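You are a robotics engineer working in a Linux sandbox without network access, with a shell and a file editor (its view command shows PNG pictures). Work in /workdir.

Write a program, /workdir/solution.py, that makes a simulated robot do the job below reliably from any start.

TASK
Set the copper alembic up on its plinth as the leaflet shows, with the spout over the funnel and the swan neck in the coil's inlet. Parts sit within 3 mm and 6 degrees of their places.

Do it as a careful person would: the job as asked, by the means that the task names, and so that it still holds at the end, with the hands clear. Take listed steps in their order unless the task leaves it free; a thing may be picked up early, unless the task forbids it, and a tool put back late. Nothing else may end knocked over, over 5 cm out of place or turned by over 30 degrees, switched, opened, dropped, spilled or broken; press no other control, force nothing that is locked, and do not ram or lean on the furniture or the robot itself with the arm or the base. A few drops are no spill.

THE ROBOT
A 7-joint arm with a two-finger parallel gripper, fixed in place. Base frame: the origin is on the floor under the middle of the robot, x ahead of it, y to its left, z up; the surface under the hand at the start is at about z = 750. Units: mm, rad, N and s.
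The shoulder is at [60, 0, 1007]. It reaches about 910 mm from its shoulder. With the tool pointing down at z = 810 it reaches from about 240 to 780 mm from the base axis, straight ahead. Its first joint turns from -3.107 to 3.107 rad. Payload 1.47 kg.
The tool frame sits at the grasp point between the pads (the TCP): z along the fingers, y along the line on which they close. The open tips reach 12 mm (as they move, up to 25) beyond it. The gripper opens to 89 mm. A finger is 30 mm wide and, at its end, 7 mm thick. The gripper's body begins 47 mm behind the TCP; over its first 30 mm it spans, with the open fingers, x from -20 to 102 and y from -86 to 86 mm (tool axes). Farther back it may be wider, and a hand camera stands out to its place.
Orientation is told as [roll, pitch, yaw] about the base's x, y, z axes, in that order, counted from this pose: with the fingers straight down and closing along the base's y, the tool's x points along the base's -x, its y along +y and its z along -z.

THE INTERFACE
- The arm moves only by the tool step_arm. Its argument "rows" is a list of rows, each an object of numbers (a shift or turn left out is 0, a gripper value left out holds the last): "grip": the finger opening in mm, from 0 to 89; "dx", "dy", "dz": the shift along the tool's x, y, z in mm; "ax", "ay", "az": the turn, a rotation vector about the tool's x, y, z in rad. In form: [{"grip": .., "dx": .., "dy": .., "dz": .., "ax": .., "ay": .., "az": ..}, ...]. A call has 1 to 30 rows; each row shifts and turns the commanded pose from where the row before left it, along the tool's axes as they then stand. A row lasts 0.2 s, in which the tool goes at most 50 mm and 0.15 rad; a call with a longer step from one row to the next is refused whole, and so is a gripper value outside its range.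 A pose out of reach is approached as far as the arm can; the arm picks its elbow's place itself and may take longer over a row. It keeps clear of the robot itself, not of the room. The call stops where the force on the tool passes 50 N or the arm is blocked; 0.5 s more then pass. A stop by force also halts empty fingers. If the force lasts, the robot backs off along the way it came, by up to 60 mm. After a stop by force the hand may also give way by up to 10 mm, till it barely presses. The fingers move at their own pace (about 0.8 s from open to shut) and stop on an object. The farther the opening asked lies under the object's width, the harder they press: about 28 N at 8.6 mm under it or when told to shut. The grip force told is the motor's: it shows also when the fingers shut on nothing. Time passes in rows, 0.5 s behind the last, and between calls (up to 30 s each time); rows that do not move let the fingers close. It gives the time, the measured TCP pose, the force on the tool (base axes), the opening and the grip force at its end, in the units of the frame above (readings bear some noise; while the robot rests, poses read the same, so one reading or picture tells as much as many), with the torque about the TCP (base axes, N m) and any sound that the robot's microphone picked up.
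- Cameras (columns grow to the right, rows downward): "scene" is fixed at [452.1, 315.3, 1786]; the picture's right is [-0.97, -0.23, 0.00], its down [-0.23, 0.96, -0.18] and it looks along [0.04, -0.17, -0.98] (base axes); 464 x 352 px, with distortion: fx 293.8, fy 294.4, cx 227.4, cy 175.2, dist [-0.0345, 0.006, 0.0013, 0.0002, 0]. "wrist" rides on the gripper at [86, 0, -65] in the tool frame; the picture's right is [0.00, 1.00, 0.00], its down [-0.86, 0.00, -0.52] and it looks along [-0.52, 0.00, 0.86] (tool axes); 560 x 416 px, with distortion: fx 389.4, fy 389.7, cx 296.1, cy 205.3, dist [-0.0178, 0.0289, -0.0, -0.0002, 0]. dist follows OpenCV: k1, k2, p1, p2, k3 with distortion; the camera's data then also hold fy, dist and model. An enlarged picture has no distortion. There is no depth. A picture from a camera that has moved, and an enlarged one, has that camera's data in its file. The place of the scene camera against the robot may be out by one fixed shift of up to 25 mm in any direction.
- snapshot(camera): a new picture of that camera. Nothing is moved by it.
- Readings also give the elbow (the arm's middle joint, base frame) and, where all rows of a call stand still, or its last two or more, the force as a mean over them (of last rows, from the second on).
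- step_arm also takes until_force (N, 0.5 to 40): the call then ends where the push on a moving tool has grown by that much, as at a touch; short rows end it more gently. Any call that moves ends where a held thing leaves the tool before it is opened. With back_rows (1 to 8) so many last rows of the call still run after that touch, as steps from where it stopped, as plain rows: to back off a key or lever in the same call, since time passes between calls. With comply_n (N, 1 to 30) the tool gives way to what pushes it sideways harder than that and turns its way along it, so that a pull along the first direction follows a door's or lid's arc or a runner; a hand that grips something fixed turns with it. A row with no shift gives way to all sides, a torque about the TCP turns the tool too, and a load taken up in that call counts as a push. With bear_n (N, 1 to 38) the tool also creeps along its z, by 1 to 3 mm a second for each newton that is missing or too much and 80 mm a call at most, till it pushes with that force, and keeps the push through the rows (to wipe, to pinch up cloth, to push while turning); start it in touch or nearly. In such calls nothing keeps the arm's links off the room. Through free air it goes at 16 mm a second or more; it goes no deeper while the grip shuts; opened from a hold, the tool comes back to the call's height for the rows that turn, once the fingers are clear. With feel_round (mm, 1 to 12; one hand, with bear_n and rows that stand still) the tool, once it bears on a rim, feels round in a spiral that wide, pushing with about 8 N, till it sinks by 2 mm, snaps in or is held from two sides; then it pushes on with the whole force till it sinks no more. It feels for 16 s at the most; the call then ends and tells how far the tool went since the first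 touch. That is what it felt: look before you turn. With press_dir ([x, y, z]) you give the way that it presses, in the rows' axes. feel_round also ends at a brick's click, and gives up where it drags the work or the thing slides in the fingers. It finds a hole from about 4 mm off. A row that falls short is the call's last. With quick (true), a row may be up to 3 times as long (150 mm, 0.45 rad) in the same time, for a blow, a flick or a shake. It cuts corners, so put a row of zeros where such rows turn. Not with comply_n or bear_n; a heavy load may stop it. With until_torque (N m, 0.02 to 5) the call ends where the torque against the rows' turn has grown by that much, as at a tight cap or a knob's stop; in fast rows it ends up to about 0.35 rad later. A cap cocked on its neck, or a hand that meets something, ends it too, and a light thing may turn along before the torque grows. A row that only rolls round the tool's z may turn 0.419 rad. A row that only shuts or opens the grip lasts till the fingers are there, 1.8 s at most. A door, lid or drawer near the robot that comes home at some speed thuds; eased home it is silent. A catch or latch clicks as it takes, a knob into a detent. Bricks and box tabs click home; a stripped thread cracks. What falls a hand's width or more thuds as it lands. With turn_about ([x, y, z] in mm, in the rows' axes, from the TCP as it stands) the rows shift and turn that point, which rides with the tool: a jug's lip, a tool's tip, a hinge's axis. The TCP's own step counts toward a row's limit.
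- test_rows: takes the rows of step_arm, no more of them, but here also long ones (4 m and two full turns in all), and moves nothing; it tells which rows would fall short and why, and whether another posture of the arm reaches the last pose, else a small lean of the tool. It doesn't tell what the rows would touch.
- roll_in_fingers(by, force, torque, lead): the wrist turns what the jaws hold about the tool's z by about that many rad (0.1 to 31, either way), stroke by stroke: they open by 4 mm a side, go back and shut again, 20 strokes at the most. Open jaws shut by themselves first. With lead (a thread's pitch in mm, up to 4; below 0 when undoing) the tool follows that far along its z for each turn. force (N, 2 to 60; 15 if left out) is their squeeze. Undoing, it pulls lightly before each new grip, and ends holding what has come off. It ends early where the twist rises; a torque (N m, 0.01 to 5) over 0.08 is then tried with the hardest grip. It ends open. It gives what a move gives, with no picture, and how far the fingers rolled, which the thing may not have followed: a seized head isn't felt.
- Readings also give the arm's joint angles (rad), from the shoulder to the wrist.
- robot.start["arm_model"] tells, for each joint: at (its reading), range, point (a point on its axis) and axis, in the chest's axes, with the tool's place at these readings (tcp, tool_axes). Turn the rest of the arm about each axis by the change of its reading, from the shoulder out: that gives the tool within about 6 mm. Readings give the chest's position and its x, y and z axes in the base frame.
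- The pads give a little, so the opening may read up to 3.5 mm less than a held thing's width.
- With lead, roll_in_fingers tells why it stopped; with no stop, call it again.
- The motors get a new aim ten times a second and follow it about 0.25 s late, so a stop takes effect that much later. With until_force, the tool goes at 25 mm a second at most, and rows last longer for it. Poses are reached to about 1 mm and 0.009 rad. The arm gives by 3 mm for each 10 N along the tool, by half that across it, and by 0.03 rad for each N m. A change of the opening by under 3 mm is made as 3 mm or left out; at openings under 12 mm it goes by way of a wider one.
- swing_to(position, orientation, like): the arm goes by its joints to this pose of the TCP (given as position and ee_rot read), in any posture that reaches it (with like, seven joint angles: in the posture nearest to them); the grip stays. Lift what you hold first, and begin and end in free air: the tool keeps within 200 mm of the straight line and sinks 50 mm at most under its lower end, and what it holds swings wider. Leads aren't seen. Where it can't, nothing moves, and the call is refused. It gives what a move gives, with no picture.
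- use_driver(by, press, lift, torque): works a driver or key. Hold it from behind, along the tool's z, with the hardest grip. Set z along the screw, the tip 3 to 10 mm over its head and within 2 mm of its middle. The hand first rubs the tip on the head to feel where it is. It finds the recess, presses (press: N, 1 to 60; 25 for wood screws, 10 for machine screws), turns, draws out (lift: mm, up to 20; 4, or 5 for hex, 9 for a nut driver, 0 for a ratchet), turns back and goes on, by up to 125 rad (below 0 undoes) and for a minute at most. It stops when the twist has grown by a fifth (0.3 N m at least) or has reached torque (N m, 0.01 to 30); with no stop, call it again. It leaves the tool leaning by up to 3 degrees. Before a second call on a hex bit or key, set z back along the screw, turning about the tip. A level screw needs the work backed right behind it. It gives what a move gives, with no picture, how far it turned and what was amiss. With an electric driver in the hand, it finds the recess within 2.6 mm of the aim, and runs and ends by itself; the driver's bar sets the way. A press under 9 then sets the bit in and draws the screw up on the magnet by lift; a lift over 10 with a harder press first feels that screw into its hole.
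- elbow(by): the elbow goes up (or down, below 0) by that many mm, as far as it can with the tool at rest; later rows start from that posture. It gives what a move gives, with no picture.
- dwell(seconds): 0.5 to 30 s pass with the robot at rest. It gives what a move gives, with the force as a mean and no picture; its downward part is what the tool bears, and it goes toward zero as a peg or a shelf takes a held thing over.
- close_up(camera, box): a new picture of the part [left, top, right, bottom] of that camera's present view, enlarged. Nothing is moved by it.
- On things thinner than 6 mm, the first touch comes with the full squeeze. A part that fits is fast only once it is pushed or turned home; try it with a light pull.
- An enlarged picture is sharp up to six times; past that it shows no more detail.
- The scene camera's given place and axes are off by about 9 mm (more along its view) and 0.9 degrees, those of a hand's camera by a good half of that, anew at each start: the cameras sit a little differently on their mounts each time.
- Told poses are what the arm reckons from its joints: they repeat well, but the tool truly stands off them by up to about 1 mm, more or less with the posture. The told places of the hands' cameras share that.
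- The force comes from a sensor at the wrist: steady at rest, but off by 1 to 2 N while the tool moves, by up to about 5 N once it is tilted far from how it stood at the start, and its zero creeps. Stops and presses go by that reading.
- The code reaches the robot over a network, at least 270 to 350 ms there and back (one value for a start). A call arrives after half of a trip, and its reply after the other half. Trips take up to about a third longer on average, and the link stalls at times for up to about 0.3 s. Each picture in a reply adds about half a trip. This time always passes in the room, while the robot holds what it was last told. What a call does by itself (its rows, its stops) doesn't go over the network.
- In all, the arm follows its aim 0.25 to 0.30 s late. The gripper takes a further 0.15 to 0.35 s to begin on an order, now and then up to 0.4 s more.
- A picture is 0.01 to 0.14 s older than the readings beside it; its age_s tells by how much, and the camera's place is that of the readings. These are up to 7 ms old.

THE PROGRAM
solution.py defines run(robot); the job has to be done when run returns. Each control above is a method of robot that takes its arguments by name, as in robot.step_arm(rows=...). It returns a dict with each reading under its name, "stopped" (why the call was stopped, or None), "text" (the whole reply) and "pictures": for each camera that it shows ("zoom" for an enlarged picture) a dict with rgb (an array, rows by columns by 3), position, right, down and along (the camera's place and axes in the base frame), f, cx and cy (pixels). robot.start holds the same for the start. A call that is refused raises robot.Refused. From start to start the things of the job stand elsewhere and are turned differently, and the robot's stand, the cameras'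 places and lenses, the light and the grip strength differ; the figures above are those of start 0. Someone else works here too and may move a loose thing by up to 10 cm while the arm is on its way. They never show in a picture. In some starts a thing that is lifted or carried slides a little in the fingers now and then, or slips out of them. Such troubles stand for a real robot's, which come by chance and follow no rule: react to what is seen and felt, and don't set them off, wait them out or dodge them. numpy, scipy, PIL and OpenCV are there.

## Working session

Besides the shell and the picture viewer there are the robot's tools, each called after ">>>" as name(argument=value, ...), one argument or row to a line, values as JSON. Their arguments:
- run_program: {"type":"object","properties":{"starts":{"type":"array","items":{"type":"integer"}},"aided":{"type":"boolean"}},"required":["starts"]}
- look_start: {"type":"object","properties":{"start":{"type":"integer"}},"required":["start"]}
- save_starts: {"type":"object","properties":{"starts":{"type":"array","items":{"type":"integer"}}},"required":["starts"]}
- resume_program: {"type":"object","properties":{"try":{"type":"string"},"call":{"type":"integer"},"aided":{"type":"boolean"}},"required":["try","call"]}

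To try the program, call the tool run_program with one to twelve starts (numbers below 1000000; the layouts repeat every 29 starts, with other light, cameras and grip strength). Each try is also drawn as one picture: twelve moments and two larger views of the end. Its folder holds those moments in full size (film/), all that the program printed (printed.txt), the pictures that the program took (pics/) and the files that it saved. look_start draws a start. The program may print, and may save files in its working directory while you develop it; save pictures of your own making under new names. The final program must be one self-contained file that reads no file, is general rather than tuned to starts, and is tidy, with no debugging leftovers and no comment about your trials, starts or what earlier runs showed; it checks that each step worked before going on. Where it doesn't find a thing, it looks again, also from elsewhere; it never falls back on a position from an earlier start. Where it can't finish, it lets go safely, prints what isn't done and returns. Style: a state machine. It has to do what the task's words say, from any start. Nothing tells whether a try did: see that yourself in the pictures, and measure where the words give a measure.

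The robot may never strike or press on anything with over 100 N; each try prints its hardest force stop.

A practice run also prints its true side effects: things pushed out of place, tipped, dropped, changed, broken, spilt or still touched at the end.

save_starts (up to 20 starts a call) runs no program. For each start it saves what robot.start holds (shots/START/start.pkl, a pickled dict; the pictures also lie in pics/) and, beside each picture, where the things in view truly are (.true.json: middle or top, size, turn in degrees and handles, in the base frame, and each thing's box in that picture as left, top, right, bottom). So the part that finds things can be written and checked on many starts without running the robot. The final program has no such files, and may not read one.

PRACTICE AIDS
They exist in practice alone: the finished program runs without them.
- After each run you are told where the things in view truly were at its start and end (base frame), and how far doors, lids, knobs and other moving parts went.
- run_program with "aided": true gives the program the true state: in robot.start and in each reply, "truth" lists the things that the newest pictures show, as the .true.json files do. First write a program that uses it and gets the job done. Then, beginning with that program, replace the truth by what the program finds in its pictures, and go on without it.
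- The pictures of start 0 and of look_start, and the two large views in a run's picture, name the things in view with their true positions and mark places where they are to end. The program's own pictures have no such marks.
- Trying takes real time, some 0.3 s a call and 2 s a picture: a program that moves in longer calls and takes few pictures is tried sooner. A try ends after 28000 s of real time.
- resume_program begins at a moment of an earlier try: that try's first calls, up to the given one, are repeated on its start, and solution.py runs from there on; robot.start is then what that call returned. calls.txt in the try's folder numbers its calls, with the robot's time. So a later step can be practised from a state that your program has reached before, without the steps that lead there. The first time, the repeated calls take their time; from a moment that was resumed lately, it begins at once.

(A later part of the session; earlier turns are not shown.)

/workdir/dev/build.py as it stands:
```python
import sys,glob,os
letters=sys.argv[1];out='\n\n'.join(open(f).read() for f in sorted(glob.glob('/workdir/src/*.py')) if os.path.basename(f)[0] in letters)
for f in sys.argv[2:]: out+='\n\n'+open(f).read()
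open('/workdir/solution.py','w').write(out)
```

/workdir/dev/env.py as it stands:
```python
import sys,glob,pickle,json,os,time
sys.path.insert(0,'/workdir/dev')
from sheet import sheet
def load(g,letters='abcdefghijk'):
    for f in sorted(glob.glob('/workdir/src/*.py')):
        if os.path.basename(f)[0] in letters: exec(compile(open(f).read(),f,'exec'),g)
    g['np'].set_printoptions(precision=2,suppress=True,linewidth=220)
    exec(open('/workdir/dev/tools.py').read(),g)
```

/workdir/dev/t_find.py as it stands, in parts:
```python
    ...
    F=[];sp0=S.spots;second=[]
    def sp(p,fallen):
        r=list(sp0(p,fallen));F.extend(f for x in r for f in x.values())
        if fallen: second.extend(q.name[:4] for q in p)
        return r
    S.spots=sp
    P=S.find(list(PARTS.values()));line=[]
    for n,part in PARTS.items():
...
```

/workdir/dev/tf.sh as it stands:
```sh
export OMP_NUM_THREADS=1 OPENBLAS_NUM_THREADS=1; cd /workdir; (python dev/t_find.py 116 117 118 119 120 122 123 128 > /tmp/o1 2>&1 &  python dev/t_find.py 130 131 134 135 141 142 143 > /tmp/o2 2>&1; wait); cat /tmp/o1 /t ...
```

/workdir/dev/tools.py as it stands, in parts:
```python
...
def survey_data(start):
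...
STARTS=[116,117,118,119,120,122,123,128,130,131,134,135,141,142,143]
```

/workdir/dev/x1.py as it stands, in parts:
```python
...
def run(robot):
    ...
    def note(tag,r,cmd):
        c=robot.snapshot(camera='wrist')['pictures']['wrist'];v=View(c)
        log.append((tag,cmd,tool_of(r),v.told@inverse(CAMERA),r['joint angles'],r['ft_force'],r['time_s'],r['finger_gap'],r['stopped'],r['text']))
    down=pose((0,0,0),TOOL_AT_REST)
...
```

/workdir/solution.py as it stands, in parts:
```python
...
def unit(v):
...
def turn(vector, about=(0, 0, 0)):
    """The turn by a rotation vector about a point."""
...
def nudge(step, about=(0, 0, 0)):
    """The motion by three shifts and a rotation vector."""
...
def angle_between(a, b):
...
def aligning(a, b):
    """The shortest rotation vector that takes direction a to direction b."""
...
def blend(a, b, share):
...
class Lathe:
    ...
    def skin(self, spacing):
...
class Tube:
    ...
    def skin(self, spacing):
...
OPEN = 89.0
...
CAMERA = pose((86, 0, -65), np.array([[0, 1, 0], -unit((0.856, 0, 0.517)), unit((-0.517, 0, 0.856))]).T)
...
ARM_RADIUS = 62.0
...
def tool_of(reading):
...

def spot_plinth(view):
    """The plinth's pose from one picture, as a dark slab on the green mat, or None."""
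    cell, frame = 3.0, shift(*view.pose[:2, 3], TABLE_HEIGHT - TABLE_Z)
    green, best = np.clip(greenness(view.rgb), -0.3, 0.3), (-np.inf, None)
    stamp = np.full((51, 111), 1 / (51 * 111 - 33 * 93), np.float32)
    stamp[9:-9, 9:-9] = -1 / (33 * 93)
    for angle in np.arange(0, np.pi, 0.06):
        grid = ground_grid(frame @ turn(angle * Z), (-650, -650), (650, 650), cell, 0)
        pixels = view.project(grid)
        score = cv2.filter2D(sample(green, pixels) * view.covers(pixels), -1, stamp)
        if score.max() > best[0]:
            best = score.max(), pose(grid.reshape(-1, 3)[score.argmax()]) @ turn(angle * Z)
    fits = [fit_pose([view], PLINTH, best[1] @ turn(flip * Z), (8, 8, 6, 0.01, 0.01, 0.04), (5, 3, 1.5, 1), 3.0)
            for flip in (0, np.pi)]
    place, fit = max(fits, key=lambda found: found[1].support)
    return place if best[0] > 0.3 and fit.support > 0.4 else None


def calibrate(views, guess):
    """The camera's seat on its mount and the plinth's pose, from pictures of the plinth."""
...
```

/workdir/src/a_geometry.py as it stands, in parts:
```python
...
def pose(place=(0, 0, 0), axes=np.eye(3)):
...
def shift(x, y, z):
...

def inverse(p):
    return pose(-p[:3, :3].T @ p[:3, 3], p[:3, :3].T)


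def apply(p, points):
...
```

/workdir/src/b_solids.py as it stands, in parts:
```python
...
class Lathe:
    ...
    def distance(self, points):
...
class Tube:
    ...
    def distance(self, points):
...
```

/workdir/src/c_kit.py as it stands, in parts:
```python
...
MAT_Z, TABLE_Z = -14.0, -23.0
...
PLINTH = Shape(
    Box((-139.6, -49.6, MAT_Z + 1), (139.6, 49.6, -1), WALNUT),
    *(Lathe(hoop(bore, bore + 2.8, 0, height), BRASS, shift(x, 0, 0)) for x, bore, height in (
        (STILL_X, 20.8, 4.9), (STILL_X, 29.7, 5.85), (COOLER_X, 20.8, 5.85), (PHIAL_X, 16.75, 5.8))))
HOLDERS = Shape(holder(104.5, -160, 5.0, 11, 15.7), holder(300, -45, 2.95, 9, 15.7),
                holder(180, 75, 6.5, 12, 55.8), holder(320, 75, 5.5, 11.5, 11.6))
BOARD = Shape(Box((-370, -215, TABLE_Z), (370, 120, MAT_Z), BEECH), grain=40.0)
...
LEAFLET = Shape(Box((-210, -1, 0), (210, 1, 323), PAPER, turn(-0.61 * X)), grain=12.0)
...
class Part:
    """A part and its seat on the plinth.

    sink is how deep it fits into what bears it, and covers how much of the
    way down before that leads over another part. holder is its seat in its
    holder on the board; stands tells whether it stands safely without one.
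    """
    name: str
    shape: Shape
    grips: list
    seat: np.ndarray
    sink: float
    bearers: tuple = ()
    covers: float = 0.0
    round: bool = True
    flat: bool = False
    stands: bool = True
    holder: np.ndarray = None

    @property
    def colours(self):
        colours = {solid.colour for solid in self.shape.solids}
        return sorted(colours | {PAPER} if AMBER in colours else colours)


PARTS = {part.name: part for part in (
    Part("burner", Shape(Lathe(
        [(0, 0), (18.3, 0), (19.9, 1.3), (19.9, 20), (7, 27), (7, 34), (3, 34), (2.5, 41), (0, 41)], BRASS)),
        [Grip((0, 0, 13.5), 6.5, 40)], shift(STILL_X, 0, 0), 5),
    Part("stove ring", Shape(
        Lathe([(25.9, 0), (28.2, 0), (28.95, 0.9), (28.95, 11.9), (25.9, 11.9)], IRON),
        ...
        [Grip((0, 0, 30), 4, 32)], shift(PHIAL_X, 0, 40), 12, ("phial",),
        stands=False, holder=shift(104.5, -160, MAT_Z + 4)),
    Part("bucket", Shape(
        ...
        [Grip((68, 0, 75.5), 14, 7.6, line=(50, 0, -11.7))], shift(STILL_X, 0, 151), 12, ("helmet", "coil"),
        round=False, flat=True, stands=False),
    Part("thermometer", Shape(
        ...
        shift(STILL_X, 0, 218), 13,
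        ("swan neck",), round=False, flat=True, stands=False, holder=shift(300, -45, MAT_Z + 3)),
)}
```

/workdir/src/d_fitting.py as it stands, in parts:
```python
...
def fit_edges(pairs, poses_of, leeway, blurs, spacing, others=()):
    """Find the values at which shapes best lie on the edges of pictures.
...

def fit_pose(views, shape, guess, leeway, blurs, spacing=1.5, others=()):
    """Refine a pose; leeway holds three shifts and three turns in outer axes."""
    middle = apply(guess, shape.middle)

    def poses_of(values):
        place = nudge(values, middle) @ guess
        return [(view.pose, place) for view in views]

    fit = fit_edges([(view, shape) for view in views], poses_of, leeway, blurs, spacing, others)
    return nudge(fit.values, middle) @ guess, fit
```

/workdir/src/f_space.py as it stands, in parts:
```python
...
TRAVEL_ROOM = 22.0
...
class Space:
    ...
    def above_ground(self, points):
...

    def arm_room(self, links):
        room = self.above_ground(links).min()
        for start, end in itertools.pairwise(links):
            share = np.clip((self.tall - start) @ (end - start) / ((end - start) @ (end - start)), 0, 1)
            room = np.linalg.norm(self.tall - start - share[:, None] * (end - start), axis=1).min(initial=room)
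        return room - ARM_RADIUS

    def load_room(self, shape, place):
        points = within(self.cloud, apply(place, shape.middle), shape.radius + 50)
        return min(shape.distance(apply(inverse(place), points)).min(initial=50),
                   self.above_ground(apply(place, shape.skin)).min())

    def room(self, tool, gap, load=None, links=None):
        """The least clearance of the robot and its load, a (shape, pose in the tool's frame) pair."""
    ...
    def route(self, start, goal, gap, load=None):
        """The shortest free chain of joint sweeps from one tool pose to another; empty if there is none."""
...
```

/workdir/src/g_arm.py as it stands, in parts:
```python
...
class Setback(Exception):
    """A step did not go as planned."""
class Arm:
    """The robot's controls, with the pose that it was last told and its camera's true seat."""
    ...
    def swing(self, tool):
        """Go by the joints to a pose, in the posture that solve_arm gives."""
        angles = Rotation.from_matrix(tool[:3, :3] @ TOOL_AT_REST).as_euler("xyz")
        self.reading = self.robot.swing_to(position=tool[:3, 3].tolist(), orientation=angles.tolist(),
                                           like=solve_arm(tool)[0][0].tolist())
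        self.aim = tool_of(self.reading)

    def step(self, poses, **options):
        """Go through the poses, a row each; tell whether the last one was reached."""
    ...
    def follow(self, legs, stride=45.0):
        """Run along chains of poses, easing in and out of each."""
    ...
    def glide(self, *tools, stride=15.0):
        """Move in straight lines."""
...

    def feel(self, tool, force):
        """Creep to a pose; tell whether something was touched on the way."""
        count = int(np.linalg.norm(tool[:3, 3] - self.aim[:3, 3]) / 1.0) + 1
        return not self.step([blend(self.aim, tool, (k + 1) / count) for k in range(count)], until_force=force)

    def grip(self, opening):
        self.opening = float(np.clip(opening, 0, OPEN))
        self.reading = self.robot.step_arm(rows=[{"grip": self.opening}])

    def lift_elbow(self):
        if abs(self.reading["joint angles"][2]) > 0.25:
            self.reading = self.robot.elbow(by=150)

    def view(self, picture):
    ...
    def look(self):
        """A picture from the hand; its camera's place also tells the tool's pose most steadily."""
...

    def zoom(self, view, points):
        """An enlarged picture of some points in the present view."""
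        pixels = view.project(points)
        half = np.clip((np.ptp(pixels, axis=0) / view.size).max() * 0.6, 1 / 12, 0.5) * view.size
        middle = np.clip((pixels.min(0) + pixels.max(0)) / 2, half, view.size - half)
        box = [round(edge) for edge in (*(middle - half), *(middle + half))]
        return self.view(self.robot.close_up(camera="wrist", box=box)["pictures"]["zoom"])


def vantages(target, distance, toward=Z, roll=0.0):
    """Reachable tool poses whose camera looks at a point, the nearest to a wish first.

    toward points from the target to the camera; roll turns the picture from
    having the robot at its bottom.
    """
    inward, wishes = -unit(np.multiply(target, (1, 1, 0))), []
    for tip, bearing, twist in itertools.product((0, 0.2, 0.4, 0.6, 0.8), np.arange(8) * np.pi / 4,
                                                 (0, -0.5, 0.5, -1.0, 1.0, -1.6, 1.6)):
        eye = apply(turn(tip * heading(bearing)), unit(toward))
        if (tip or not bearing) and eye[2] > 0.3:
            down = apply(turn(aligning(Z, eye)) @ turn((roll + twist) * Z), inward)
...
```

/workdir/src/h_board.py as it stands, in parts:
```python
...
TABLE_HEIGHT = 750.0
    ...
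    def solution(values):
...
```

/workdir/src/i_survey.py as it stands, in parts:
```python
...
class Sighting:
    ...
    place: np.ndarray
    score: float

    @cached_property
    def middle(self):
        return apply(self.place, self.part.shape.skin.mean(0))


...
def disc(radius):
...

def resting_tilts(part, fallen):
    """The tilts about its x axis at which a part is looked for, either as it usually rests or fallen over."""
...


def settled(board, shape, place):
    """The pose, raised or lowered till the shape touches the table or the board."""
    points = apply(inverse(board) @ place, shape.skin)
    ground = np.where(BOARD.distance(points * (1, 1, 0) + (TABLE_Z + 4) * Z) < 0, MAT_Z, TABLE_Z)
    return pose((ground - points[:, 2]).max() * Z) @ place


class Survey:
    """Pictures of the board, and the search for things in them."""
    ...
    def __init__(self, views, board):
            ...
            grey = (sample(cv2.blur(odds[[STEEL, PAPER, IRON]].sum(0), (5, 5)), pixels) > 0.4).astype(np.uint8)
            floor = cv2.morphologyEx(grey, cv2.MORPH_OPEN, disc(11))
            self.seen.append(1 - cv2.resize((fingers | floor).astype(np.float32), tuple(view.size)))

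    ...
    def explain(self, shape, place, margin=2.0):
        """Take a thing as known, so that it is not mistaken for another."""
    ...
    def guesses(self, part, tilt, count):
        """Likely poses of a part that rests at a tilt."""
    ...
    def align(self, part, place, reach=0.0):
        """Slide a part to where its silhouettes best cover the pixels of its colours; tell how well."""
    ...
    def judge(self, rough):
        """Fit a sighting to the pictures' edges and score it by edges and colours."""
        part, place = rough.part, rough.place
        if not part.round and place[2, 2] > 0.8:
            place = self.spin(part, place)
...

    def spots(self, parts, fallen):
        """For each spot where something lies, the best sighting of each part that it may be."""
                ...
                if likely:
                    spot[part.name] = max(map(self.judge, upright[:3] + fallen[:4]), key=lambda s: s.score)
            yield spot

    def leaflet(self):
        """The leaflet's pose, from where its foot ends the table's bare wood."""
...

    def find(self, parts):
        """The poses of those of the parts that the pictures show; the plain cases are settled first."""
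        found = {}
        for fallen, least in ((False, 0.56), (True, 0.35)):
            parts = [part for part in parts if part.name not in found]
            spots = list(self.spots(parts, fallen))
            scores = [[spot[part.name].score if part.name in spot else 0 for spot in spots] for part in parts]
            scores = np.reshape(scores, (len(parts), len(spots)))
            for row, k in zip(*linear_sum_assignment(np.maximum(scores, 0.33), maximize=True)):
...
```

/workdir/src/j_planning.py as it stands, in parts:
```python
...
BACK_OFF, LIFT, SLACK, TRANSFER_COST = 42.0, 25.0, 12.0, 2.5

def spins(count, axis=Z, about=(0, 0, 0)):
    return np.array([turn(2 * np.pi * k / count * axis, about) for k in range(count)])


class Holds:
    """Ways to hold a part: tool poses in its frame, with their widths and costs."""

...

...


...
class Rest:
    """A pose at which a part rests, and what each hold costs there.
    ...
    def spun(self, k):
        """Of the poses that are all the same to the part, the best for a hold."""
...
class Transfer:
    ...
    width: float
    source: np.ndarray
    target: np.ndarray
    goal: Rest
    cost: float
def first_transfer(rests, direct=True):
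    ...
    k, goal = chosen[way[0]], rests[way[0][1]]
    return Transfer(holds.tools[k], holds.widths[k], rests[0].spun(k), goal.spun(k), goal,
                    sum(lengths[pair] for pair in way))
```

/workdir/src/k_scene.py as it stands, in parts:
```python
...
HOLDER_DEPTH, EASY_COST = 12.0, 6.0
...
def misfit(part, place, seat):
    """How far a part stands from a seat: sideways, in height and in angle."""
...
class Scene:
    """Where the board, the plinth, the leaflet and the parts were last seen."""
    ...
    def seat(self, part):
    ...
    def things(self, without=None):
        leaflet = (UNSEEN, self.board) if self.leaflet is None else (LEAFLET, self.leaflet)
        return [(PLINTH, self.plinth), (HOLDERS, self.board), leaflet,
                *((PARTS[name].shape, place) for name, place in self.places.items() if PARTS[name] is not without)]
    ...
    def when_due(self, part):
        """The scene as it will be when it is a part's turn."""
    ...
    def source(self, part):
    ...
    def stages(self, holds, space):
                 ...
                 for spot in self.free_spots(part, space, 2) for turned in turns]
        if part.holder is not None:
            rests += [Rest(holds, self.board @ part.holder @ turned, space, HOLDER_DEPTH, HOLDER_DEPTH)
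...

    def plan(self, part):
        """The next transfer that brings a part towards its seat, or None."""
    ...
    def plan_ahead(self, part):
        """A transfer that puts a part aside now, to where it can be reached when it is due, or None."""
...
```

```bash
cd /workdir && cat > dev/t_sc.py <<'EOF'
import sys; sys.path.insert(0,'/workdir/dev')
from env import *; load(globals(),'abcdefghi')
REF=pickle.load(open('dev/ref.pkl','rb'))
for s in STARTS:
    V,board,truth,log=survey_data(s);S=Survey(V['survey'],board);S.explain(LEAFLET,S.leaflet(),8);S.explain(PLINTH,board);S.explain(HOLDERS,board,0)
    print(s,' '.join(f"{n[:4]} {S.judge(Sighting(p,REF[s][n],0)).score:.2f}" for n,p in PARTS.items()))
    if s==130:
        part=PARTS['swan neck'];ref=REF[s]['swan neck']
        for g in S.guesses(part,0,4):
            r=S.align(part,g,12);j=S.judge(r);print(round(r.score,2),np.round(misf:=apply(inverse(ref),r.place[:3,3])),np.round(r.place[:3,0]@ref[:3,0],2),round(j.score,2),np.round(apply(inverse(ref),j.place[:3,3])))
EOF
python dev/t_sc.py
```

```text
116 burn 0.72 stov 0.62 boil 0.77 colu 0.70 siev 0.79 helm 0.71 pede 0.82 phia 0.49 funn 0.66 buck 0.75 coil 0.59 swan 0.74 ther 0.60
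117 burn 0.71 stov 0.60 boil 0.76 colu 0.72 siev 0.74 helm 0.70 pede 0.78 phia 0.57 funn 0.66 buck 0.68 coil 0.61 swan 0.69 ther 0.20
118 burn 0.69 stov 0.58 boil 0.72 colu 0.70 siev 0.73 helm 0.71 pede 0.80 phia 0.51 funn 0.64 buck 0.78 coil 0.65 swan 0.75 ther 0.58
119 burn 0.70 stov 0.62 boil 0.72 colu 0.69 siev 0.79 helm 0.69 pede 0.79 phia 0.55 funn 0.67 buck 0.73 coil 0.58 swan 0.66 ther 0.62
120 burn 0.64 stov 0.61 boil 0.70 colu 0.67 siev 0.59 helm 0.64 pede 0.78 phia 0.58 funn 0.68 buck 0.74 coil 0.58 swan 0.68 ther 0.64
122 burn 0.70 stov 0.60 boil 0.81 colu 0.66 siev 0.78 helm 0.64 pede 0.81 phia 0.59 funn 0.66 buck 0.72 coil 0.55 swan 0.68 ther 0.61
123 burn 0.71 stov 0.63 boil 0.79 colu 0.71 siev 0.64 helm 0.70 pede 0.82 phia 0.53 funn 0.60 buck 0.74 coil 0.65 swan 0.72 ther 0.62
128 burn 0.73 stov 0.63 boil 0.77 colu 0.71 siev 0.74 helm 0.74 pede 0.80 phia 0.54 funn 0.68 buck 0.75 coil 0.64 swan 0.70 ther 0.59
130 burn 0.71 stov 0.64 boil 0.78 colu 0.72 siev 0.73 helm 0.64 pede 0.81 phia 0.60 funn 0.72 buck 0.75 coil 0.63 swan 0.18 ther 0.64
0.67 [-1.  2. -1.] 1.0 0.2 [-7.  1.  0.]
0.47 [99.  1. -1.] -1.0 0.09 [102.   1.  -2.]
0.05 [ 10. -37. -11.] 0.51 0.14 [  6. -39. -12.]
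0.69 [ 5.  2. -1.] 1.0 0.14 [3. 2. 0.]
0.05 [80. 33. -1.] -0.51 0.03 [87. 32.  3.]
0.51 [117.   1.  -1.] -1.0 0.48 [113.   1.  -5.]
0.48 [37.  2. -1.] 1.0 0.11 [39.  5. -4.]
0.04 [113.  54.  -0.] -0.51 0.02 [114.  52.  -1.]
0.56 [138.   1.  -1.] -1.0 0.58 [143.   0.   6.]
0.35 [ 67.   2. -10.] 1.0 0.08 [ 71.   0. -16.]
0.03 [105.  38.  -0.] 0.25 0.04 [108.  41.   1.]
0.51 [168.   1.  -1.] -1.0 0.51 [165.  -0.  -8.]
131 burn 0.66 stov 0.58 boil 0.72 colu 0.69 siev 0.70 helm 0.69 pede 0.79 phia 0.52 funn 0.63 buck 0.71 coil 0.63 swan 0.69 ther 0.66
134 burn 0.68 stov 0.57 boil 0.71 colu 0.70 siev 0.68 helm 0.67 pede 0.78 phia 0.44 funn 0.60 buck 0.74 coil 0.62 swan 0.67 ther 0.60
135 burn 0.66 stov 0.63 boil 0.78 colu 0.65 siev 0.78 helm 0.69 pede 0.80 phia 0.49 funn 0.63 buck 0.72 coil 0.59 swan 0.70 ther 0.52
141 burn 0.56 stov 0.58 boil 0.76 colu 0.67 siev 0.76 helm 0.67 pede 0.73 phia 0.56 funn 0.56 buck 0.72 coil 0.57 swan 0.66 ther 0.59
142 burn 0.74 stov 0.54 boil 0.77 colu 0.66 siev 0.70 helm 0.72 pede 0.80 phia 0.49 funn 0.63 buck 0.73 coil 0.62 swan 0.72 ther 0.58
143 burn 0.67 stov 0.58 boil 0.75 colu 0.68 siev 0.74 helm 0.66 pede 0.81 phia 0.57 funn 0.65 buck 0.65 coil 0.62 swan 0.68 ther 0.58
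```

```bash
cd /workdir && python - <<'EOF'
s=open('src/i_survey.py').read()
old=s[s.index("def resting_tilts"):s.index("def settled")]
s=s.replace(old,'''def resting_tilts(part):
    """The tilts about its x axis at which a part is looked for."""
    return np.radians([0, 90, -90] if part.flat else [0, 68, 90, 112, 180] + [-68, -90, -112] * (not part.round))


''')
s=s.replace("def spots(self, parts, fallen):","def spots(self, parts):").replace("resting_tilts(part, fallen)","resting_tilts(part)")
s=s.replace("if not part.round and place[2, 2] > 0.8:","if not part.round and not part.flat and place[2, 2] > 0.8:")
old=s[s.index("    def find(self, parts):"):]
s=s.replace(old,'''    def find(self, parts):
        """Sightings of those of the parts that the pictures show, each on a spot of its own."""
        spots = list(self.spots(parts))
        scores = np.array([[spot[part.name].score if part.name in spot else 0 for spot in spots] for part in parts])
        return [spots[k][parts[row].name]
                for row, k in zip(*linear_sum_assignment(np.maximum(scores, 0.33), maximize=True))
                if scores[row, k] > 0.36]
''')
s=s.replace('''                    spot[part.name] = max(map(self.judge, upright[:3] + fallen[:4]), key=lambda s: s.score)
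''','''                    best, *rivals = sorted(map(self.judge, upright[:3] + fallen[:4]), key=lambda s: -s.score)
                    best.doubtful = any(rival.score > 0.9 * best.score and rival.place[:3, 2] @ best.place[:3, 2] < 0.8
                                        for rival in rivals)
                    spot[part.name] = best
''')
s=s.replace("    score: float\n\n    @cached_property\n    def middle","    score: float\n    doubtful: bool = False\n\n    @cached_property\n    def middle")
s=s.replace("            floor = cv2.morphologyEx(grey, cv2.MORPH_OPEN, disc(11))","            floor = cv2.morphologyEx(grey, cv2.MORPH_OPEN, disc(12 * view.f / (view.pose[2, 3] - TABLE_HEIGHT)))")
s=s.replace("np.where(BOARD.distance(points * (1, 1, 0) + (TABLE_Z + 4) * Z) < 0, MAT_Z, TABLE_Z)","np.where(BOARD.distance(points * (1, 1, 0) + (TABLE_Z + 4) * Z) < 0, MAT_Z, TABLE_Z)\n    ground[(np.abs(points[:, :2]) < PLINTH.solids[0].half[:2]).all(1)] = 0")
s=s.replace("till the shape touches the table or the board.","till the shape touches the table, the board or the plinth.")
open('src/i_survey.py','w').write(s)

s=open('src/j_planning.py').read()
old=s[s.index("def spins("):s.index("class Holds:")]
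s=s.replace(old,"")
open('src/j_planning.py','w').write(s)
a=open('src/a_geometry.py').read()
a=a.replace("def inverse(p):",old.replace("):\n","):\n    \"\"\"Even steps of a full turn about an axis.\"\"\"\n",1)+"def inverse(p):")
open('src/a_geometry.py','w').write(a)

s=open('src/c_kit.py').read()
s=s.replace("    holder: np.ndarray = None\n","    holder: np.ndarray = ()\n")
s=s.replace("holder=shift(104.5, -160, MAT_Z + 4))","holder=[shift(104.5, -160, MAT_Z + 4)])").replace("holder=shift(300, -45, MAT_Z + 3))","holder=shift(300, -45, MAT_Z + 3) @ spins(18))")
s=s.replace("round=False, flat=True, stands=False),","round=False, flat=True, stands=False, holder=[shift(180, 75, MAT_Z)]),")
s=s.replace("holder is its seat in its","holder lists its seats in its")
open('src/c_kit.py','w').write(s)
s=open('src/k_scene.py').read()
old=s[s.index("        if part.holder is not None:"):s.index("    def plan(self")]
s=s.replace(old,'''        return rests + [Rest(holds, self.board @ seat, space, HOLDER_DEPTH, HOLDER_DEPTH) for seat in part.holder]

''')
open('src/k_scene.py','w').write(s)

s=open('dev/t_find.py').read()
s=s.replace("def sp(p,fallen):","def sp(p):").replace("sp0(p,fallen)","sp0(p)").replace("        if fallen: second.extend(q.name[:4] for q in p)\n","")
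s=s.replace("P=S.find(list(PARTS.values()));","P=S.find(list(PARTS.values()));second=[x.part.name[:4] for x in P if x.doubtful];P={x.part.name:x.place for x in P};")
open('dev/t_find.py','w').write(s)
EOF
sh dev/tf.sh
```

```text
116 65 [] 36 coil 0.59 vs 0.57colu [0 0 0]
117 65 [] 33 coil 0.62 vs 0.60colu [0 0 0]
118 63 [] 33 
119 75 [] 30 
120 68 [] 30 helm 0.64 vs 0.67helm* [0 0 0]
122 67 [] 33 coil 0.55 vs 0.60colu [1 0 0]
123 68 [] 32 coil 0.65 vs 0.62colu [0 0 0]
128 64 [] 31 
130 64 ['helm'] 30 
131 61 [] 31 
134 66 [] 33 phia 0.45 vs 0.20phia* [0 0 0]
135 62 [] 30 
141 65 [] 28 coil 0.57 vs 0.54colu [0 0 0]
142 63 [] 29 
143 73 [] 32 
```

```bash
cd /workdir && python - <<'EOF'
s=open('src/d_fitting.py').read()
old=s[s.index("def fit_pose("):]
s=s.replace(old,'''def fit_pose(views, shape, guess, leeway, blurs, spacing=1.5, others=(), about=None):
    """Refine a pose; leeway holds three shifts and three turns in outer axes, about the middle or a point."""
    about = apply(guess, shape.middle) if about is None else about

    def poses_of(values):
        place = nudge(values, about) @ guess
        return [(view.pose, place) for view in views]

    fit = fit_edges([(view, shape) for view in views], poses_of, leeway, blurs, spacing, others)
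    return nudge(fit.values, about) @ guess, fit
''')
open('src/d_fitting.py','w').write(s)

s=open('src/f_space.py').read()
old=s[s.index("    def arm_room"):s.index("    def load_room")]
s=s.replace(old,'''    def line_room(self, start, end):
        share = np.clip((self.tall - start) @ (end - start) / ((end - start) @ (end - start)), 0, 1)
        return np.linalg.norm(self.tall - start - share[:, None] * (end - start), axis=1).min(initial=200)

    def arm_room(self, links):
        return min(self.above_ground(links).min(), *map(self.line_room, links, links[1:])) - ARM_RADIUS

''')
open('src/f_space.py','w').write(s)

s=open('src/g_arm.py').read()
old=s[s.index("    def feel("):s.index("    def grip(")]
s=s.replace(old,'''    def feel(self, tool, force, stride=1.0):
        """Creep to a pose; tell whether something was touched on the way."""
        count = int(np.linalg.norm(tool[:3, 3] - self.aim[:3, 3]) / stride) + 1
        return not self.step([blend(self.aim, tool, (k + 1) / count) for k in range(count)], until_force=force)

''')
s=s.replace('''        self.opening = float(np.clip(opening, 0, OPEN))
        self.reading = self.robot.step_arm(rows=[{"grip": self.opening}])
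''','''        if opening != self.opening:
            self.opening = opening
            self.reading = self.robot.step_arm(rows=[{"grip": float(opening)}])
''')
old=s[s.index("    def zoom("):s.index("def vantages")]
s=s.replace(old,"\n")
open('src/g_arm.py','w').write(s)
EOF
cat > src/l_job.py <<'EOF'
# -------------------------------------------------------------------- the job

BACK = shift(0, 0, -BACK_OFF)


def raised(p, height):
    return shift(0, 0, height) @ p


class Job:
    """The state machine: each state is a method that returns the next state."""

    def __init__(self, robot):
        self.robot, self.arm, self.scene = robot, Arm(robot), None
        self.part = self.transfer = self.grasped = None
        self.awkward, self.early = {}, False
        self.setbacks = 0

    def run(self):
        state = self.find_plinth
        while state:
            try:
                state = state()
            except (Setback, self.robot.Refused) as trouble:
                print(f"{state.__name__}: {trouble}")
                self.setbacks += 1
                state = self.give_up

    # Moving and looking

    def travel(self, tool, load=None):
        arm = self.arm
        gap = self.transfer.width if load else arm.opening
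        legs = self.scene.space(self.part if load else None).route(arm.aim, tool, gap, load)
        if not legs:
            raise Setback("no free way")
        arm.follow(legs)
        arm.lift_elbow()

    def visit(self, target, distance, toward=Z, roll=0.0):
        """A list with a picture of a point from the best free vantage; empty if there is none."""
        space = self.scene.space()
        for tool in vantages(target, distance, toward, roll):
            eye = (tool @ CAMERA)[:3, 3]
            if space.room(tool, OPEN) > TRAVEL_ROOM and space.line_room(eye, target + 100 * unit(eye - target)) > 20:
                self.travel(tool)
                self.arm.grip(OPEN)
                return [self.arm.look()]
        return []

    def close_views(self, target):
        outward = unit(target * (1, 1, 0))
        return [view for side in (-1, 1)
                for view in self.visit(target, 200, Z - 0.2 * outward + 0.5 * side * np.cross(Z, outward))]

    def wide_views(self):
        spots = (-300, -160), (-100, -160), (100, -160), (300, -160), (300, 80), (100, 80), (-100, 80), (-300, 80)
        return [view for spot in spots for view in self.visit(apply(self.scene.board, (*spot, MAT_Z)), 430)]

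    def refit(self, views, part, guess, leeway, blurs):
        return fit_pose(views, part.shape, guess, leeway, blurs, others=self.scene.things(part)[1:])

    def look_at_load(self, leeway):
        """Take a picture and find in it how the part sits in the fingers."""
        view = self.arm.look()
        riding = copy.copy(view)
        riding.pose = CAMERA @ self.arm.mount
        self.grasped, fit = fit_pose([riding], self.part.shape, self.grasped, leeway, (2.5, 1.2, 0.6, 0.35),
                                     about=np.zeros(3))
        view.screens.append((self.part.shape, inverse(riding.pose) @ self.grasped))
        return view

    def apparent_target(self, views):
        """The transfer's target, moved to where the pictures show what is to bear the part."""
        scene, part, target = self.scene, self.part, self.transfer.target
        if not self.transfer.goal.sink:
            return target
        on_plinth = misfit(part, target, scene.seat(part))[0] < 25
        if not (on_plinth and part.bearers):
            shape, place = (PLINTH, scene.plinth) if on_plinth else (HOLDERS, scene.board)
            seen, fit = fit_pose(views, shape, place, (1.5, 1.5, 0.7, 1e-3, 1e-3, 3e-3), (2.5, 1.2, 0.6, 0.4),
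                                 others=scene.things(part)[3:], about=target[:3, 3])
            return pose(fit.values[:3]) @ target
        wanted, found = [], []
        for bearer in map(PARTS.get, part.bearers):
            mouth = bearer.shape.skin[:, 2].max() * Z
            others = [thing for thing in scene.things(part)[1:] if thing[0] is not bearer.shape]
            seen, fit = fit_pose(views, bearer.shape, scene.places[bearer.name], (1.2, 1.2, 0.7, 4e-3, 4e-3, 0.01),
                                 (2.0, 1.0, 0.6, 0.35), others=others)
            wanted.append(apply(scene.seat(bearer), mouth))
            found.append(apply(seen, mouth))
        moved = pose(found[0] - wanted[0])
        if len(found) > 1:
            moved = moved @ turn(aligning(*((b - a) * (1, 1, 0) for a, b in (wanted, found))), wanted[0])
            moved = pose(0.25 * (found[1] - apply(moved, wanted[1]))) @ moved
        return moved @ target

    # States

    def find_plinth(self):
        arm = self.arm
        arm.glide(raised(arm.aim, 1220 - arm.aim[2, 3]), stride=45)
        for spot in ((560, 80), (520, -220), (420, 380), (380, 0)):
            arm.swing(vantages(np.array([*spot, TABLE_HEIGHT]), 600)[0])
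            plinth = spot_plinth(arm.look())
            if plinth is not None:
                plinth = pose(plinth[:3, 3]) @ turn(np.arctan2(plinth[1, 0], plinth[0, 0]) * Z)
                self.scene = Scene(plinth, plinth)
                return self.survey
        raise Setback("the plinth is not to be seen")

    def survey(self):
        scene, arm = self.scene, self.arm
        close = [view for toward, roll in (((0.8, -0.3, 1), -1.5), (Z, -1.5), ((0, -0.9, 1), 0), (Z, 1.5),
                                           ((-0.8, -0.3, 1), 1.5))
                 for view in self.visit(scene.plinth[:3, 3], 270, scene.plinth[:3, :3] @ toward, roll)]
        wide = self.wide_views()
        arm.mount, scene.board, scene.plinth, fit = calibrate(close + wide, scene.plinth)
        if fit.support < 0.4:
            raise Setback("the board does not look as it should")
        for view in wide:
            view.pose = view.told @ arm.mount
        survey = Survey(wide, scene.board)
        scene.leaflet = survey.leaflet()
        for (shape, place), margin in zip(scene.things(), (8, 2, 0)):
            survey.explain(shape, place, margin)
        scene.places = {seen.part.name: seen.place for seen in survey.find(list(PARTS.values()))}
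        for part in scene.to_do():
            if part.name in scene.places:
                transfer = scene.when_due(part).plan(part)
                if transfer is None or transfer.cost > EASY_COST:
                    self.awkward[part.name] = transfer.cost if transfer else np.inf
        return self.choose

    def choose(self):
        to_do = self.scene.to_do()
        if not to_do:
            return self.finish
        for part in to_do[1:]:
            transfer = part.name in self.awkward and self.scene.plan_ahead(part)
            if transfer and transfer.cost < self.awkward.pop(part.name) - 1:
                self.part, self.early = part, True
                return self.inspect
        self.part, self.early = to_do[0], False
        if self.part.name not in self.scene.places:
            raise Setback(f"the {self.part.name} is not to be seen")
        return self.inspect

    def inspect(self):
        scene, part = self.scene, self.part
        place = scene.places[part.name]
        views = self.close_views(apply(place, part.shape.middle))
        if part.name == "coil":
            place = max(place @ spins(24), key=lambda spun: self.refit(
                views, part, spun, (1.5, 1.5, 1, 0.04, 0.04, 0.1), (1.5, 0.7))[1].support)
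        place, fit = self.refit(views, part, place, (3, 3, 2, 0.08, 0.08, 0.1), (3, 1.8, 1, 0.6))
        if fit.support < 0.35:
            raise Setback(f"the {part.name} is not where it was")
        scene.places[part.name] = place
        self.transfer = scene.plan_ahead(part) if self.early else scene.plan(part)
        if self.transfer is None:
            raise Setback(f"the {part.name} cannot be reached")
        return self.grasp

    def grasp(self):
        arm, part, transfer = self.arm, self.part, self.transfer
        arm.grip(transfer.width + SLACK)
        self.travel(transfer.source @ transfer.hold @ BACK)
        place, fit = self.refit([arm.look()], part, transfer.source, (1, 1, 0.5, 0.01, 0.01, 0.015), (2, 1, 0.5))
        if fit.support < 0.3:
            raise Setback(f"the {part.name} is not where it was")
        tool = place @ transfer.hold
        if arm.feel(tool @ shift(0, 0, -30), 7, 5) or arm.feel(tool, 7, 4):
            raise Setback(f"the hand met something at the {part.name}")
        arm.grip(0)
        if not -4.5 < arm.gap - transfer.width < 2:
            raise Setback(f"the {part.name} is not in the fingers")
        self.grasped = inverse(transfer.hold)
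        arm.glide(raised(tool, transfer.lift), stride=10)
        self.look_at_load((1.5, 0.7, 1.5, 0.02, 0.04, 0.02))
        return self.carry

    def carry(self):
        transfer = self.transfer
        hover = raised(transfer.target, transfer.goal.rise + LIFT)
        self.travel(hover @ inverse(self.grasped), (self.part.shape, self.grasped))
        return self.insert

    def insert(self):
        arm, goal = self.arm, self.transfer.goal
        views = [self.look_at_load((0.7, 0.4, 0.7, 0.01, 0.02, 0.01))]
        tool = self.apparent_target(views) @ inverse(self.grasped)
        arm.glide(raised(tool, goal.rise + 12), raised(tool, goal.sink + 8), stride=10)
        views.append(self.look_at_load((0.4, 0.3, 0.4, 0.005, 0.01, 0.005)))
        tool = self.apparent_target(views) @ inverse(self.grasped)
        arm.glide(raised(tool, goal.sink + 3))
        arm.feel(raised(tool, -3), 3)
        short = arm.aim[2, 3] - tool[2, 3]
        if short > 2:
            raise Setback(f"the {self.part.name} stands {short:.1f} mm short")
        return self.release

    def release(self):
        arm, scene, part = self.arm, self.scene, self.part
        left = arm.aim @ self.grasped
        arm.grip(self.transfer.width + SLACK)
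        self.grasped = None
        arm.glide(arm.aim @ BACK, stride=8)
        guess = pose(left[:3, 3] * (1, 1, 0) + self.transfer.target[2, 3] * Z, self.transfer.target[:3, :3])
        scene.places[part.name], fit = self.refit([arm.look()], part, guess, (1, 1, 1, 0.015, 0.015, 0.02), (2, 1, 0.5))
        return self.choose

    def finish(self):
        self.visit(apply(self.scene.plinth, (0, 0, 120)), 420, self.scene.plinth[:3, :3] @ (0, -1.2, 1))
        print("The alembic is set up.")

    def give_up(self):
        print("Not done:", ", ".join(part.name for part in self.scene.to_do()) if self.scene else "everything")


def run(robot):
    Job(robot).run()
EOF
python - <<'EOF'
s=open('/workdir/src/k_scene.py').read()
s=s.replace("return [(PLINTH, self.plinth), (HOLDERS, self.board), leaflet,","return [leaflet, (PLINTH, self.plinth), (HOLDERS, self.board),")
open('/workdir/src/k_scene.py','w').write(s)
s=open('/workdir/src/j_planning.py').read()
s=s.replace('''    source: np.ndarray
    target: np.ndarray''','''    source: np.ndarray
    lift: float
    target: np.ndarray''').replace("rests[0].spun(k), goal.spun(k), goal,","rests[0].spun(k), rests[0].rise + LIFT, goal.spun(k), goal,")
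open('/workdir/src/j_planning.py','w').write(s)
EOF
cat > dev/hooks.py <<'EOF'
# ---- development hooks (never part of the final program)
import time as _time, pickle as _pickle, os as _os, traceback as _tb, sys as _sys
np.set_printoptions(precision=2, suppress=True, linewidth=220)
_LOG=open('log.txt','w'); _T0=_time.process_time(); _N=[0]; _JOB=[None]; _VIEWS=[]; _FITS=[]
def _log(*a):
    j=_JOB[0]; t=j.arm.reading['time_s'] if j else 0
    print(f"{t:6.1f} c{_time.process_time()-_T0:4.0f}",*a,file=_LOG,flush=True)
def _name(shape):
    for n,p in PARTS.items():
        if p.shape is shape: return n
    return {id(PLINTH):'plinth',id(HOLDERS):'holders',id(LEAFLET):'leaflet'}.get(id(shape),'?')
_look=Arm.look
def _look2(self):
    v=_look(self); v.number=len(_VIEWS); _VIEWS.append(v); return v
Arm.look=_look2
_fit=fit_pose
def fit_pose(views,shape,guess,leeway,blurs,spacing=1.5,others=(),about=None):
    place,fit=_fit(views,shape,guess,leeway,blurs,spacing,others,about)
    f=_sys._getframe(1); chain=[]
    while f and len(chain)<3: chain.append(f.f_code.co_name); f=f.f_back
    if not {'judge','<lambda>','spot_plinth','<listcomp>'}&set(chain):
        k=len(_FITS)
        _FITS.append(dict(chain=chain,name=_name(shape),guess=guess,place=place,leeway=leeway,blurs=blurs,about=about,support=fit.support,
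            views=[(v.number,v.pose,[(_name(s) if isinstance(s,Shape) else float(2*s.blocks[0,0,1]),p) for s,p in v.screens]) for v in views],others=[(_name(s),p) for s,p in others]))
        _log(f"   fit{k} {chain[0]:16s}{_name(shape):11s} v{[v.number for v in views]} sup {fit.support:.2f} n {fit.count:4.0f} d{fit.values[:3]} r{np.degrees(fit.values[3:])} sd{fit.spread[:3]} {np.degrees(fit.spread[3:])}")
    return place,fit
_feel=Arm.feel
def _feel2(self,tool,force,stride=1.0):
    f0=np.array(self.reading['ft_force']);t0=np.array(self.reading['torque'])
    r=_feel(self,tool,force,stride)
    _log(f"   feel touched={r} left{tool_of(self.reading)[:3,3]-tool[:3,3]} df{np.array(self.reading['ft_force'])-f0} dt{np.array(self.reading['torque'])-t0} {self.reading['stopped']}")
    return r
Arm.feel=_feel2
_step=Arm.step
def _step2(self,poses,**o):
    r=_step(self,poses,**o)
    if not r and not o: _log('   STOP',self.reading['text'][:400])
    for k in self.reading:
        if 'sound' in k and self.reading[k]: _log('   SOUND',self.reading[k])
    return r
Arm.step=_step2
_grip=Arm.grip
def _grip2(self,o):
    before=self.opening;z=self.reading['position'][2];_grip(self,o)
    if o==0 or before==0: _log(f"   grip {o} gap {self.gap} force {self.reading['gripper_force']} f{np.array(self.reading['ft_force'])} dz {self.reading['position'][2]-z:.1f} q{np.array(self.reading['joint angles'])}")
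Arm.grip=_grip2
_le=Arm.lift_elbow
def _le2(self):
    q=self.reading['joint angles'][2];_le(self)
    if abs(q)>.25: _log(f"   elbow q3 {q} -> {self.reading['joint angles'][2]}")
Arm.lift_elbow=_le2
def _wrap(name):
    fn=getattr(Job,name)
    def state(self,*a):
        _JOB[0]=self; _log(name.upper(),self.part.name if self.part else '')
        try: r=fn(self,*a)
        except Exception as e:
            _log('   !!',repr(e)); raise
        t=self.transfer
        if r and r.__name__=='grasp':
            lean=lambda p:round(np.degrees(angle_between((p@t.hold)[:3,2],-Z)))
            _log(f"   plan cost {t.cost:.1f} w{t.width} lean {lean(t.source)}>{lean(t.target)} src{t.source[:3,3]} tilt {np.degrees(angle_between(t.source[:3,2],Z)):.0f} dst{t.target[:3,3]} tcp{t.hold[:3,3]}")
        if name=='release':
            p=self.part;pl=self.scene.places.get(p.name)
            if pl is not None: _log(f"   placed off{apply(inverse(self.scene.seat(p)),pl[:3,3])} misfit{np.array(misfit(p,pl,self.scene.seat(p)))*(1,1,57.3)}")
        if name=='survey':
            _log('   mount',self.arm.mount[:3,3],'plinth',self.scene.plinth[:3,3],'missing',[n for n in PARTS if n not in self.scene.places],self.awkward)
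        return r
    state.__name__=name; setattr(Job,name,state)
for _n in 'find_plinth survey search choose inspect grasp carry insert release check recover set_down review finish give_up'.split():
    if hasattr(Job,_n): _wrap(_n)
_run=run
def run(robot):
    try: _run(robot)
    except Exception:
        _log(_tb.format_exc()); print(_tb.format_exc()[-600:])
    j=_JOB[0]
    _pickle.dump(dict(views=[(cv2.imencode('.jpg',v.rgb,[cv2.IMWRITE_JPEG_QUALITY,97])[1],v.f,v.centre,v.told) for v in _VIEWS],fits=_FITS,mount=j.arm.mount,
        scene=j.scene and (j.scene.board,j.scene.plinth,j.scene.leaflet,j.scene.places)),open('out.pkl','wb'))
    _log('END')
EOF
python dev/build.py abcdefghijkl dev/hooks.py && python -c "
import os;os.chdir('/tmp');exec(open('/workdir/solution.py').read())"
```

```text
(no output)
```

>>> run_program(
  starts=[1,5,4],
)

```text
start 1: the program ran to its end; ended at 220 s after 101 calls; force stops 0; side effects: st boiler is still touched; picture: runs/012_start1/film.png
truly, at the start (base frame, mm): spirit burner middle [651.0, 127.0, 779.0], turned 150.0 degrees; stove ring middle [400.0, 283.0, 785.0], turned -166.0 degrees; copper boiler middle [518.0, 346.0, 792.0], turned 168.0 degrees; copper column middle [636.0, 278.0, 783.0], turned -128.0 degrees; petal sieve middle [420.0, -58.0, 786.0], turned 6.0 degrees; onion helmet middle [488.0, 211.0, 789.0], turned 105.0 degrees; cooler pedestal middle [461.0, -136.0, 802.0], turned -87.0 degrees; receiver phial middle [525.0, -247.0, 785.0], turned -67.0 degrees; phial funnel middle [379.0, -336.0, 776.0], turned 61.0 degrees; cooling bucket middle [473.0, -388.0, 786.0], turned 3.0 degrees; cooling coil middle [322.0, -181.0, 792.0], turned 20.0 degrees; swan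 neck pipe middle [629.0, -248.0, 801.0], turned -90.0 degrees; dial thermometer middle [677.0, -320.0, 772.0], turned 77.0 degrees; alembic kit board middle [506.0, 0.0, 783.0], turned -90.0 degrees; walnut plinth middle [554.0, 0.0, 769.0], turned -90.0 degrees
truly, at the end (base frame, mm): stove ring middle [554.0, 91.0, 799.0], turned 166.0 degrees; copper boiler middle [558.0, 93.0, 859.0], turned 152.0 degrees; copper column middle [636.0, 278.0, 783.0], turned -128.0 degrees; petal sieve middle [420.0, -58.0, 786.0], turned 6.0 degrees; onion helmet middle [488.0, 211.0, 789.0], turned 105.0 degrees; cooler pedestal middle [461.0, -136.0, 802.0], turned -87.0 degrees; receiver phial middle [525.0, -247.0, 785.0], turned -67.0 degrees; phial funnel middle [379.0, -336.0, 776.0], turned 61.0 degrees; cooling bucket middle [473.0, -388.0, 786.0], turned 3.0 degrees; cooling coil middle [322.0, -181.0, 792.0], turned 20.0 degrees; swan neck pipe middle [629.0, -248.0, 801.0], turned -90.0 degrees; dial thermometer middle [677.0, -320.0, 772.0], turned 77.0 degrees; walnut plinth middle [554.0, 0.0, 769.0], turned -90.0 degrees; alembic kit board middle [506.0, 0.0, 783.0], turned -90.0 degrees; alembic leaflet middle [838.0, -182.0, 883.0], turned -102.0 degrees
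insert: the boiler stands 4.9 mm short
Not done: boiler, column, sieve, helmet, pedestal, phial, funnel, bucket, coil, swan neck, thermometer

start 5: the program ran to its end; ended at 234 s after 105 calls; force stops 0; side effects: st boiler is still touched; picture: runs/012_start5/film.png
truly, at the start (base frame, mm): spirit burner middle [461.0, 221.0, 779.0], turned 51.0 degrees; stove ring middle [429.0, 351.0, 785.0], turned 51.0 degrees; copper boiler middle [588.0, 351.0, 792.0], turned -161.0 degrees; copper column middle [717.0, 109.0, 774.0], turned 158.0 degrees; petal sieve middle [345.0, 352.0, 786.0], turned -5.0 degrees; onion helmet middle [549.0, 203.0, 789.0], turned -32.0 degrees; cooler pedestal middle [391.0, -185.0, 802.0], turned -157.0 degrees; receiver phial middle [316.0, -211.0, 776.0], turned 97.0 degrees; phial funnel middle [407.0, 41.0, 776.0], turned 176.0 degrees; cooling bucket middle [436.0, -388.0, 783.0], turned 140.0 degrees; cooling coil middle [572.0, -298.0, 796.0], turned -23.0 degrees; swan neck pipe middle [629.0, -248.0, 801.0], turned -90.0 degrees; dial thermometer middle [377.0, -62.0, 765.0], turned 14.0 degrees; alembic kit board middle [506.0, 0.0, 783.0], turned -90.0 degrees; walnut plinth middle [553.0, 0.0, 769.0], turned -90.0 degrees; alembic leaflet middle [806.0, -186.0, 883.0], turned -87.0 degrees
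truly, at the end (base frame, mm): stove ring middle [554.0, 90.0, 799.0], turned 15.0 degrees; copper boiler middle [556.0, 91.0, 858.0], turned -176.0 degrees; copper column middle [717.0, 109.0, 774.0], turned 158.0 degrees; petal sieve middle [345.0, 352.0, 786.0], turned -5.0 degrees; onion helmet middle [549.0, 203.0, 789.0], turned -32.0 degrees; cooler pedestal middle [391.0, -185.0, 802.0], turned -157.0 degrees; receiver phial middle [316.0, -211.0, 776.0], turned 97.0 degrees; phial funnel middle [407.0, 41.0, 776.0], turned 176.0 degrees; cooling bucket middle [436.0, -388.0, 783.0], turned 140.0 degrees; cooling coil middle [572.0, -298.0, 796.0], turned -23.0 degrees; swan neck pipe middle [629.0, -248.0, 801.0], turned -90.0 degrees; dial thermometer middle [377.0, -62.0, 765.0], turned 14.0 degrees; walnut plinth middle [554.0, 0.0, 769.0], turned -90.0 degrees; alembic kit board middle [506.0, 0.0, 783.0], turned -90.0 degrees; alembic leaflet middle [806.0, -186.0, 883.0], turned -87.0 degrees
insert: the boiler stands 5.1 mm short
Not done: boiler, column, sieve, helmet, pedestal, phial, funnel, bucket, coil, swan neck, thermometer

start 4: the program ran to its end; ended at 151 s after 65 calls; force stops 1, the hardest at 50 N; side effects: none; picture: runs/012_start4/film.png
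truly, at the start (base frame, mm): spirit burner middle [474.0, -72.0, 775.0], turned -15.0 degrees; stove ring middle [531.0, 382.0, 783.0], turned -107.0 degrees; copper boiler middle [696.0, 348.0, 792.0], turned -138.0 degrees; copper column middle [559.0, 268.0, 783.0], turned 26.0 degrees; petal sieve middle [473.0, 140.0, 783.0], turned 76.0 degrees; onion helmet middle [847.0, 181.0, 784.0], turned -50.0 degrees; cooler pedestal middle [539.0, 25.0, 802.0], turned -63.0 degrees; receiver phial middle [740.0, -224.0, 785.0], turned 179.0 degrees; phial funnel middle [585.0, 153.0, 776.0], turned -77.0 degrees; cooling bucket middle [528.0, -351.0, 790.0], turned 89.0 degrees; cooling coil middle [592.0, -178.0, 796.0], turned -159.0 degrees; swan neck pipe middle [779.0, -248.0, 801.0], turned -90.0 degrees; dial thermometer middle [643.0, -271.0, 765.0], turned -147.0 degrees; alembic kit board middle [656.0, 0.0, 783.0], turned -90.0 degrees; walnut plinth middle [703.0, 0.0, 769.0], turned -90.0 degrees
truly, at the end (base frame, mm): spirit burner middle [704.0, 91.0, 793.0], turned -89.0 degrees; stove ring middle [531.0, 382.0, 783.0], turned -107.0 degrees; copper boiler middle [696.0, 348.0, 792.0], turned -138.0 degrees; copper column middle [559.0, 268.0, 783.0], turned 26.0 degrees; petal sieve middle [473.0, 140.0, 783.0], turned 76.0 degrees; onion helmet middle [847.0, 181.0, 784.0], turned -50.0 degrees; cooler pedestal middle [539.0, 25.0, 802.0], turned -63.0 degrees; receiver phial middle [740.0, -224.0, 785.0], turned 179.0 degrees; phial funnel middle [585.0, 153.0, 776.0], turned -77.0 degrees; cooling bucket middle [528.0, -351.0, 790.0], turned 89.0 degrees; cooling coil middle [592.0, -178.0, 796.0], turned -159.0 degrees; swan neck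 pipe middle [779.0, -248.0, 801.0], turned -90.0 degrees; dial thermometer middle [643.0, -271.0, 765.0], turned -147.0 degrees; alembic kit board middle [656.0, 0.0, 783.0], turned -90.0 degrees; walnut plinth middle [704.0, 0.0, 769.0], turned -90.0 degrees
grasp: the arm stopped: stopped in row 4: the force on the tool passed its limit at 50 N (the readings are from after the stop); the commanded pose is now the measured one
Not done: stove ring, boiler, column, sieve, helmet, pedestal, phial, funnel, bucket, coil, swan neck, thermometer
```

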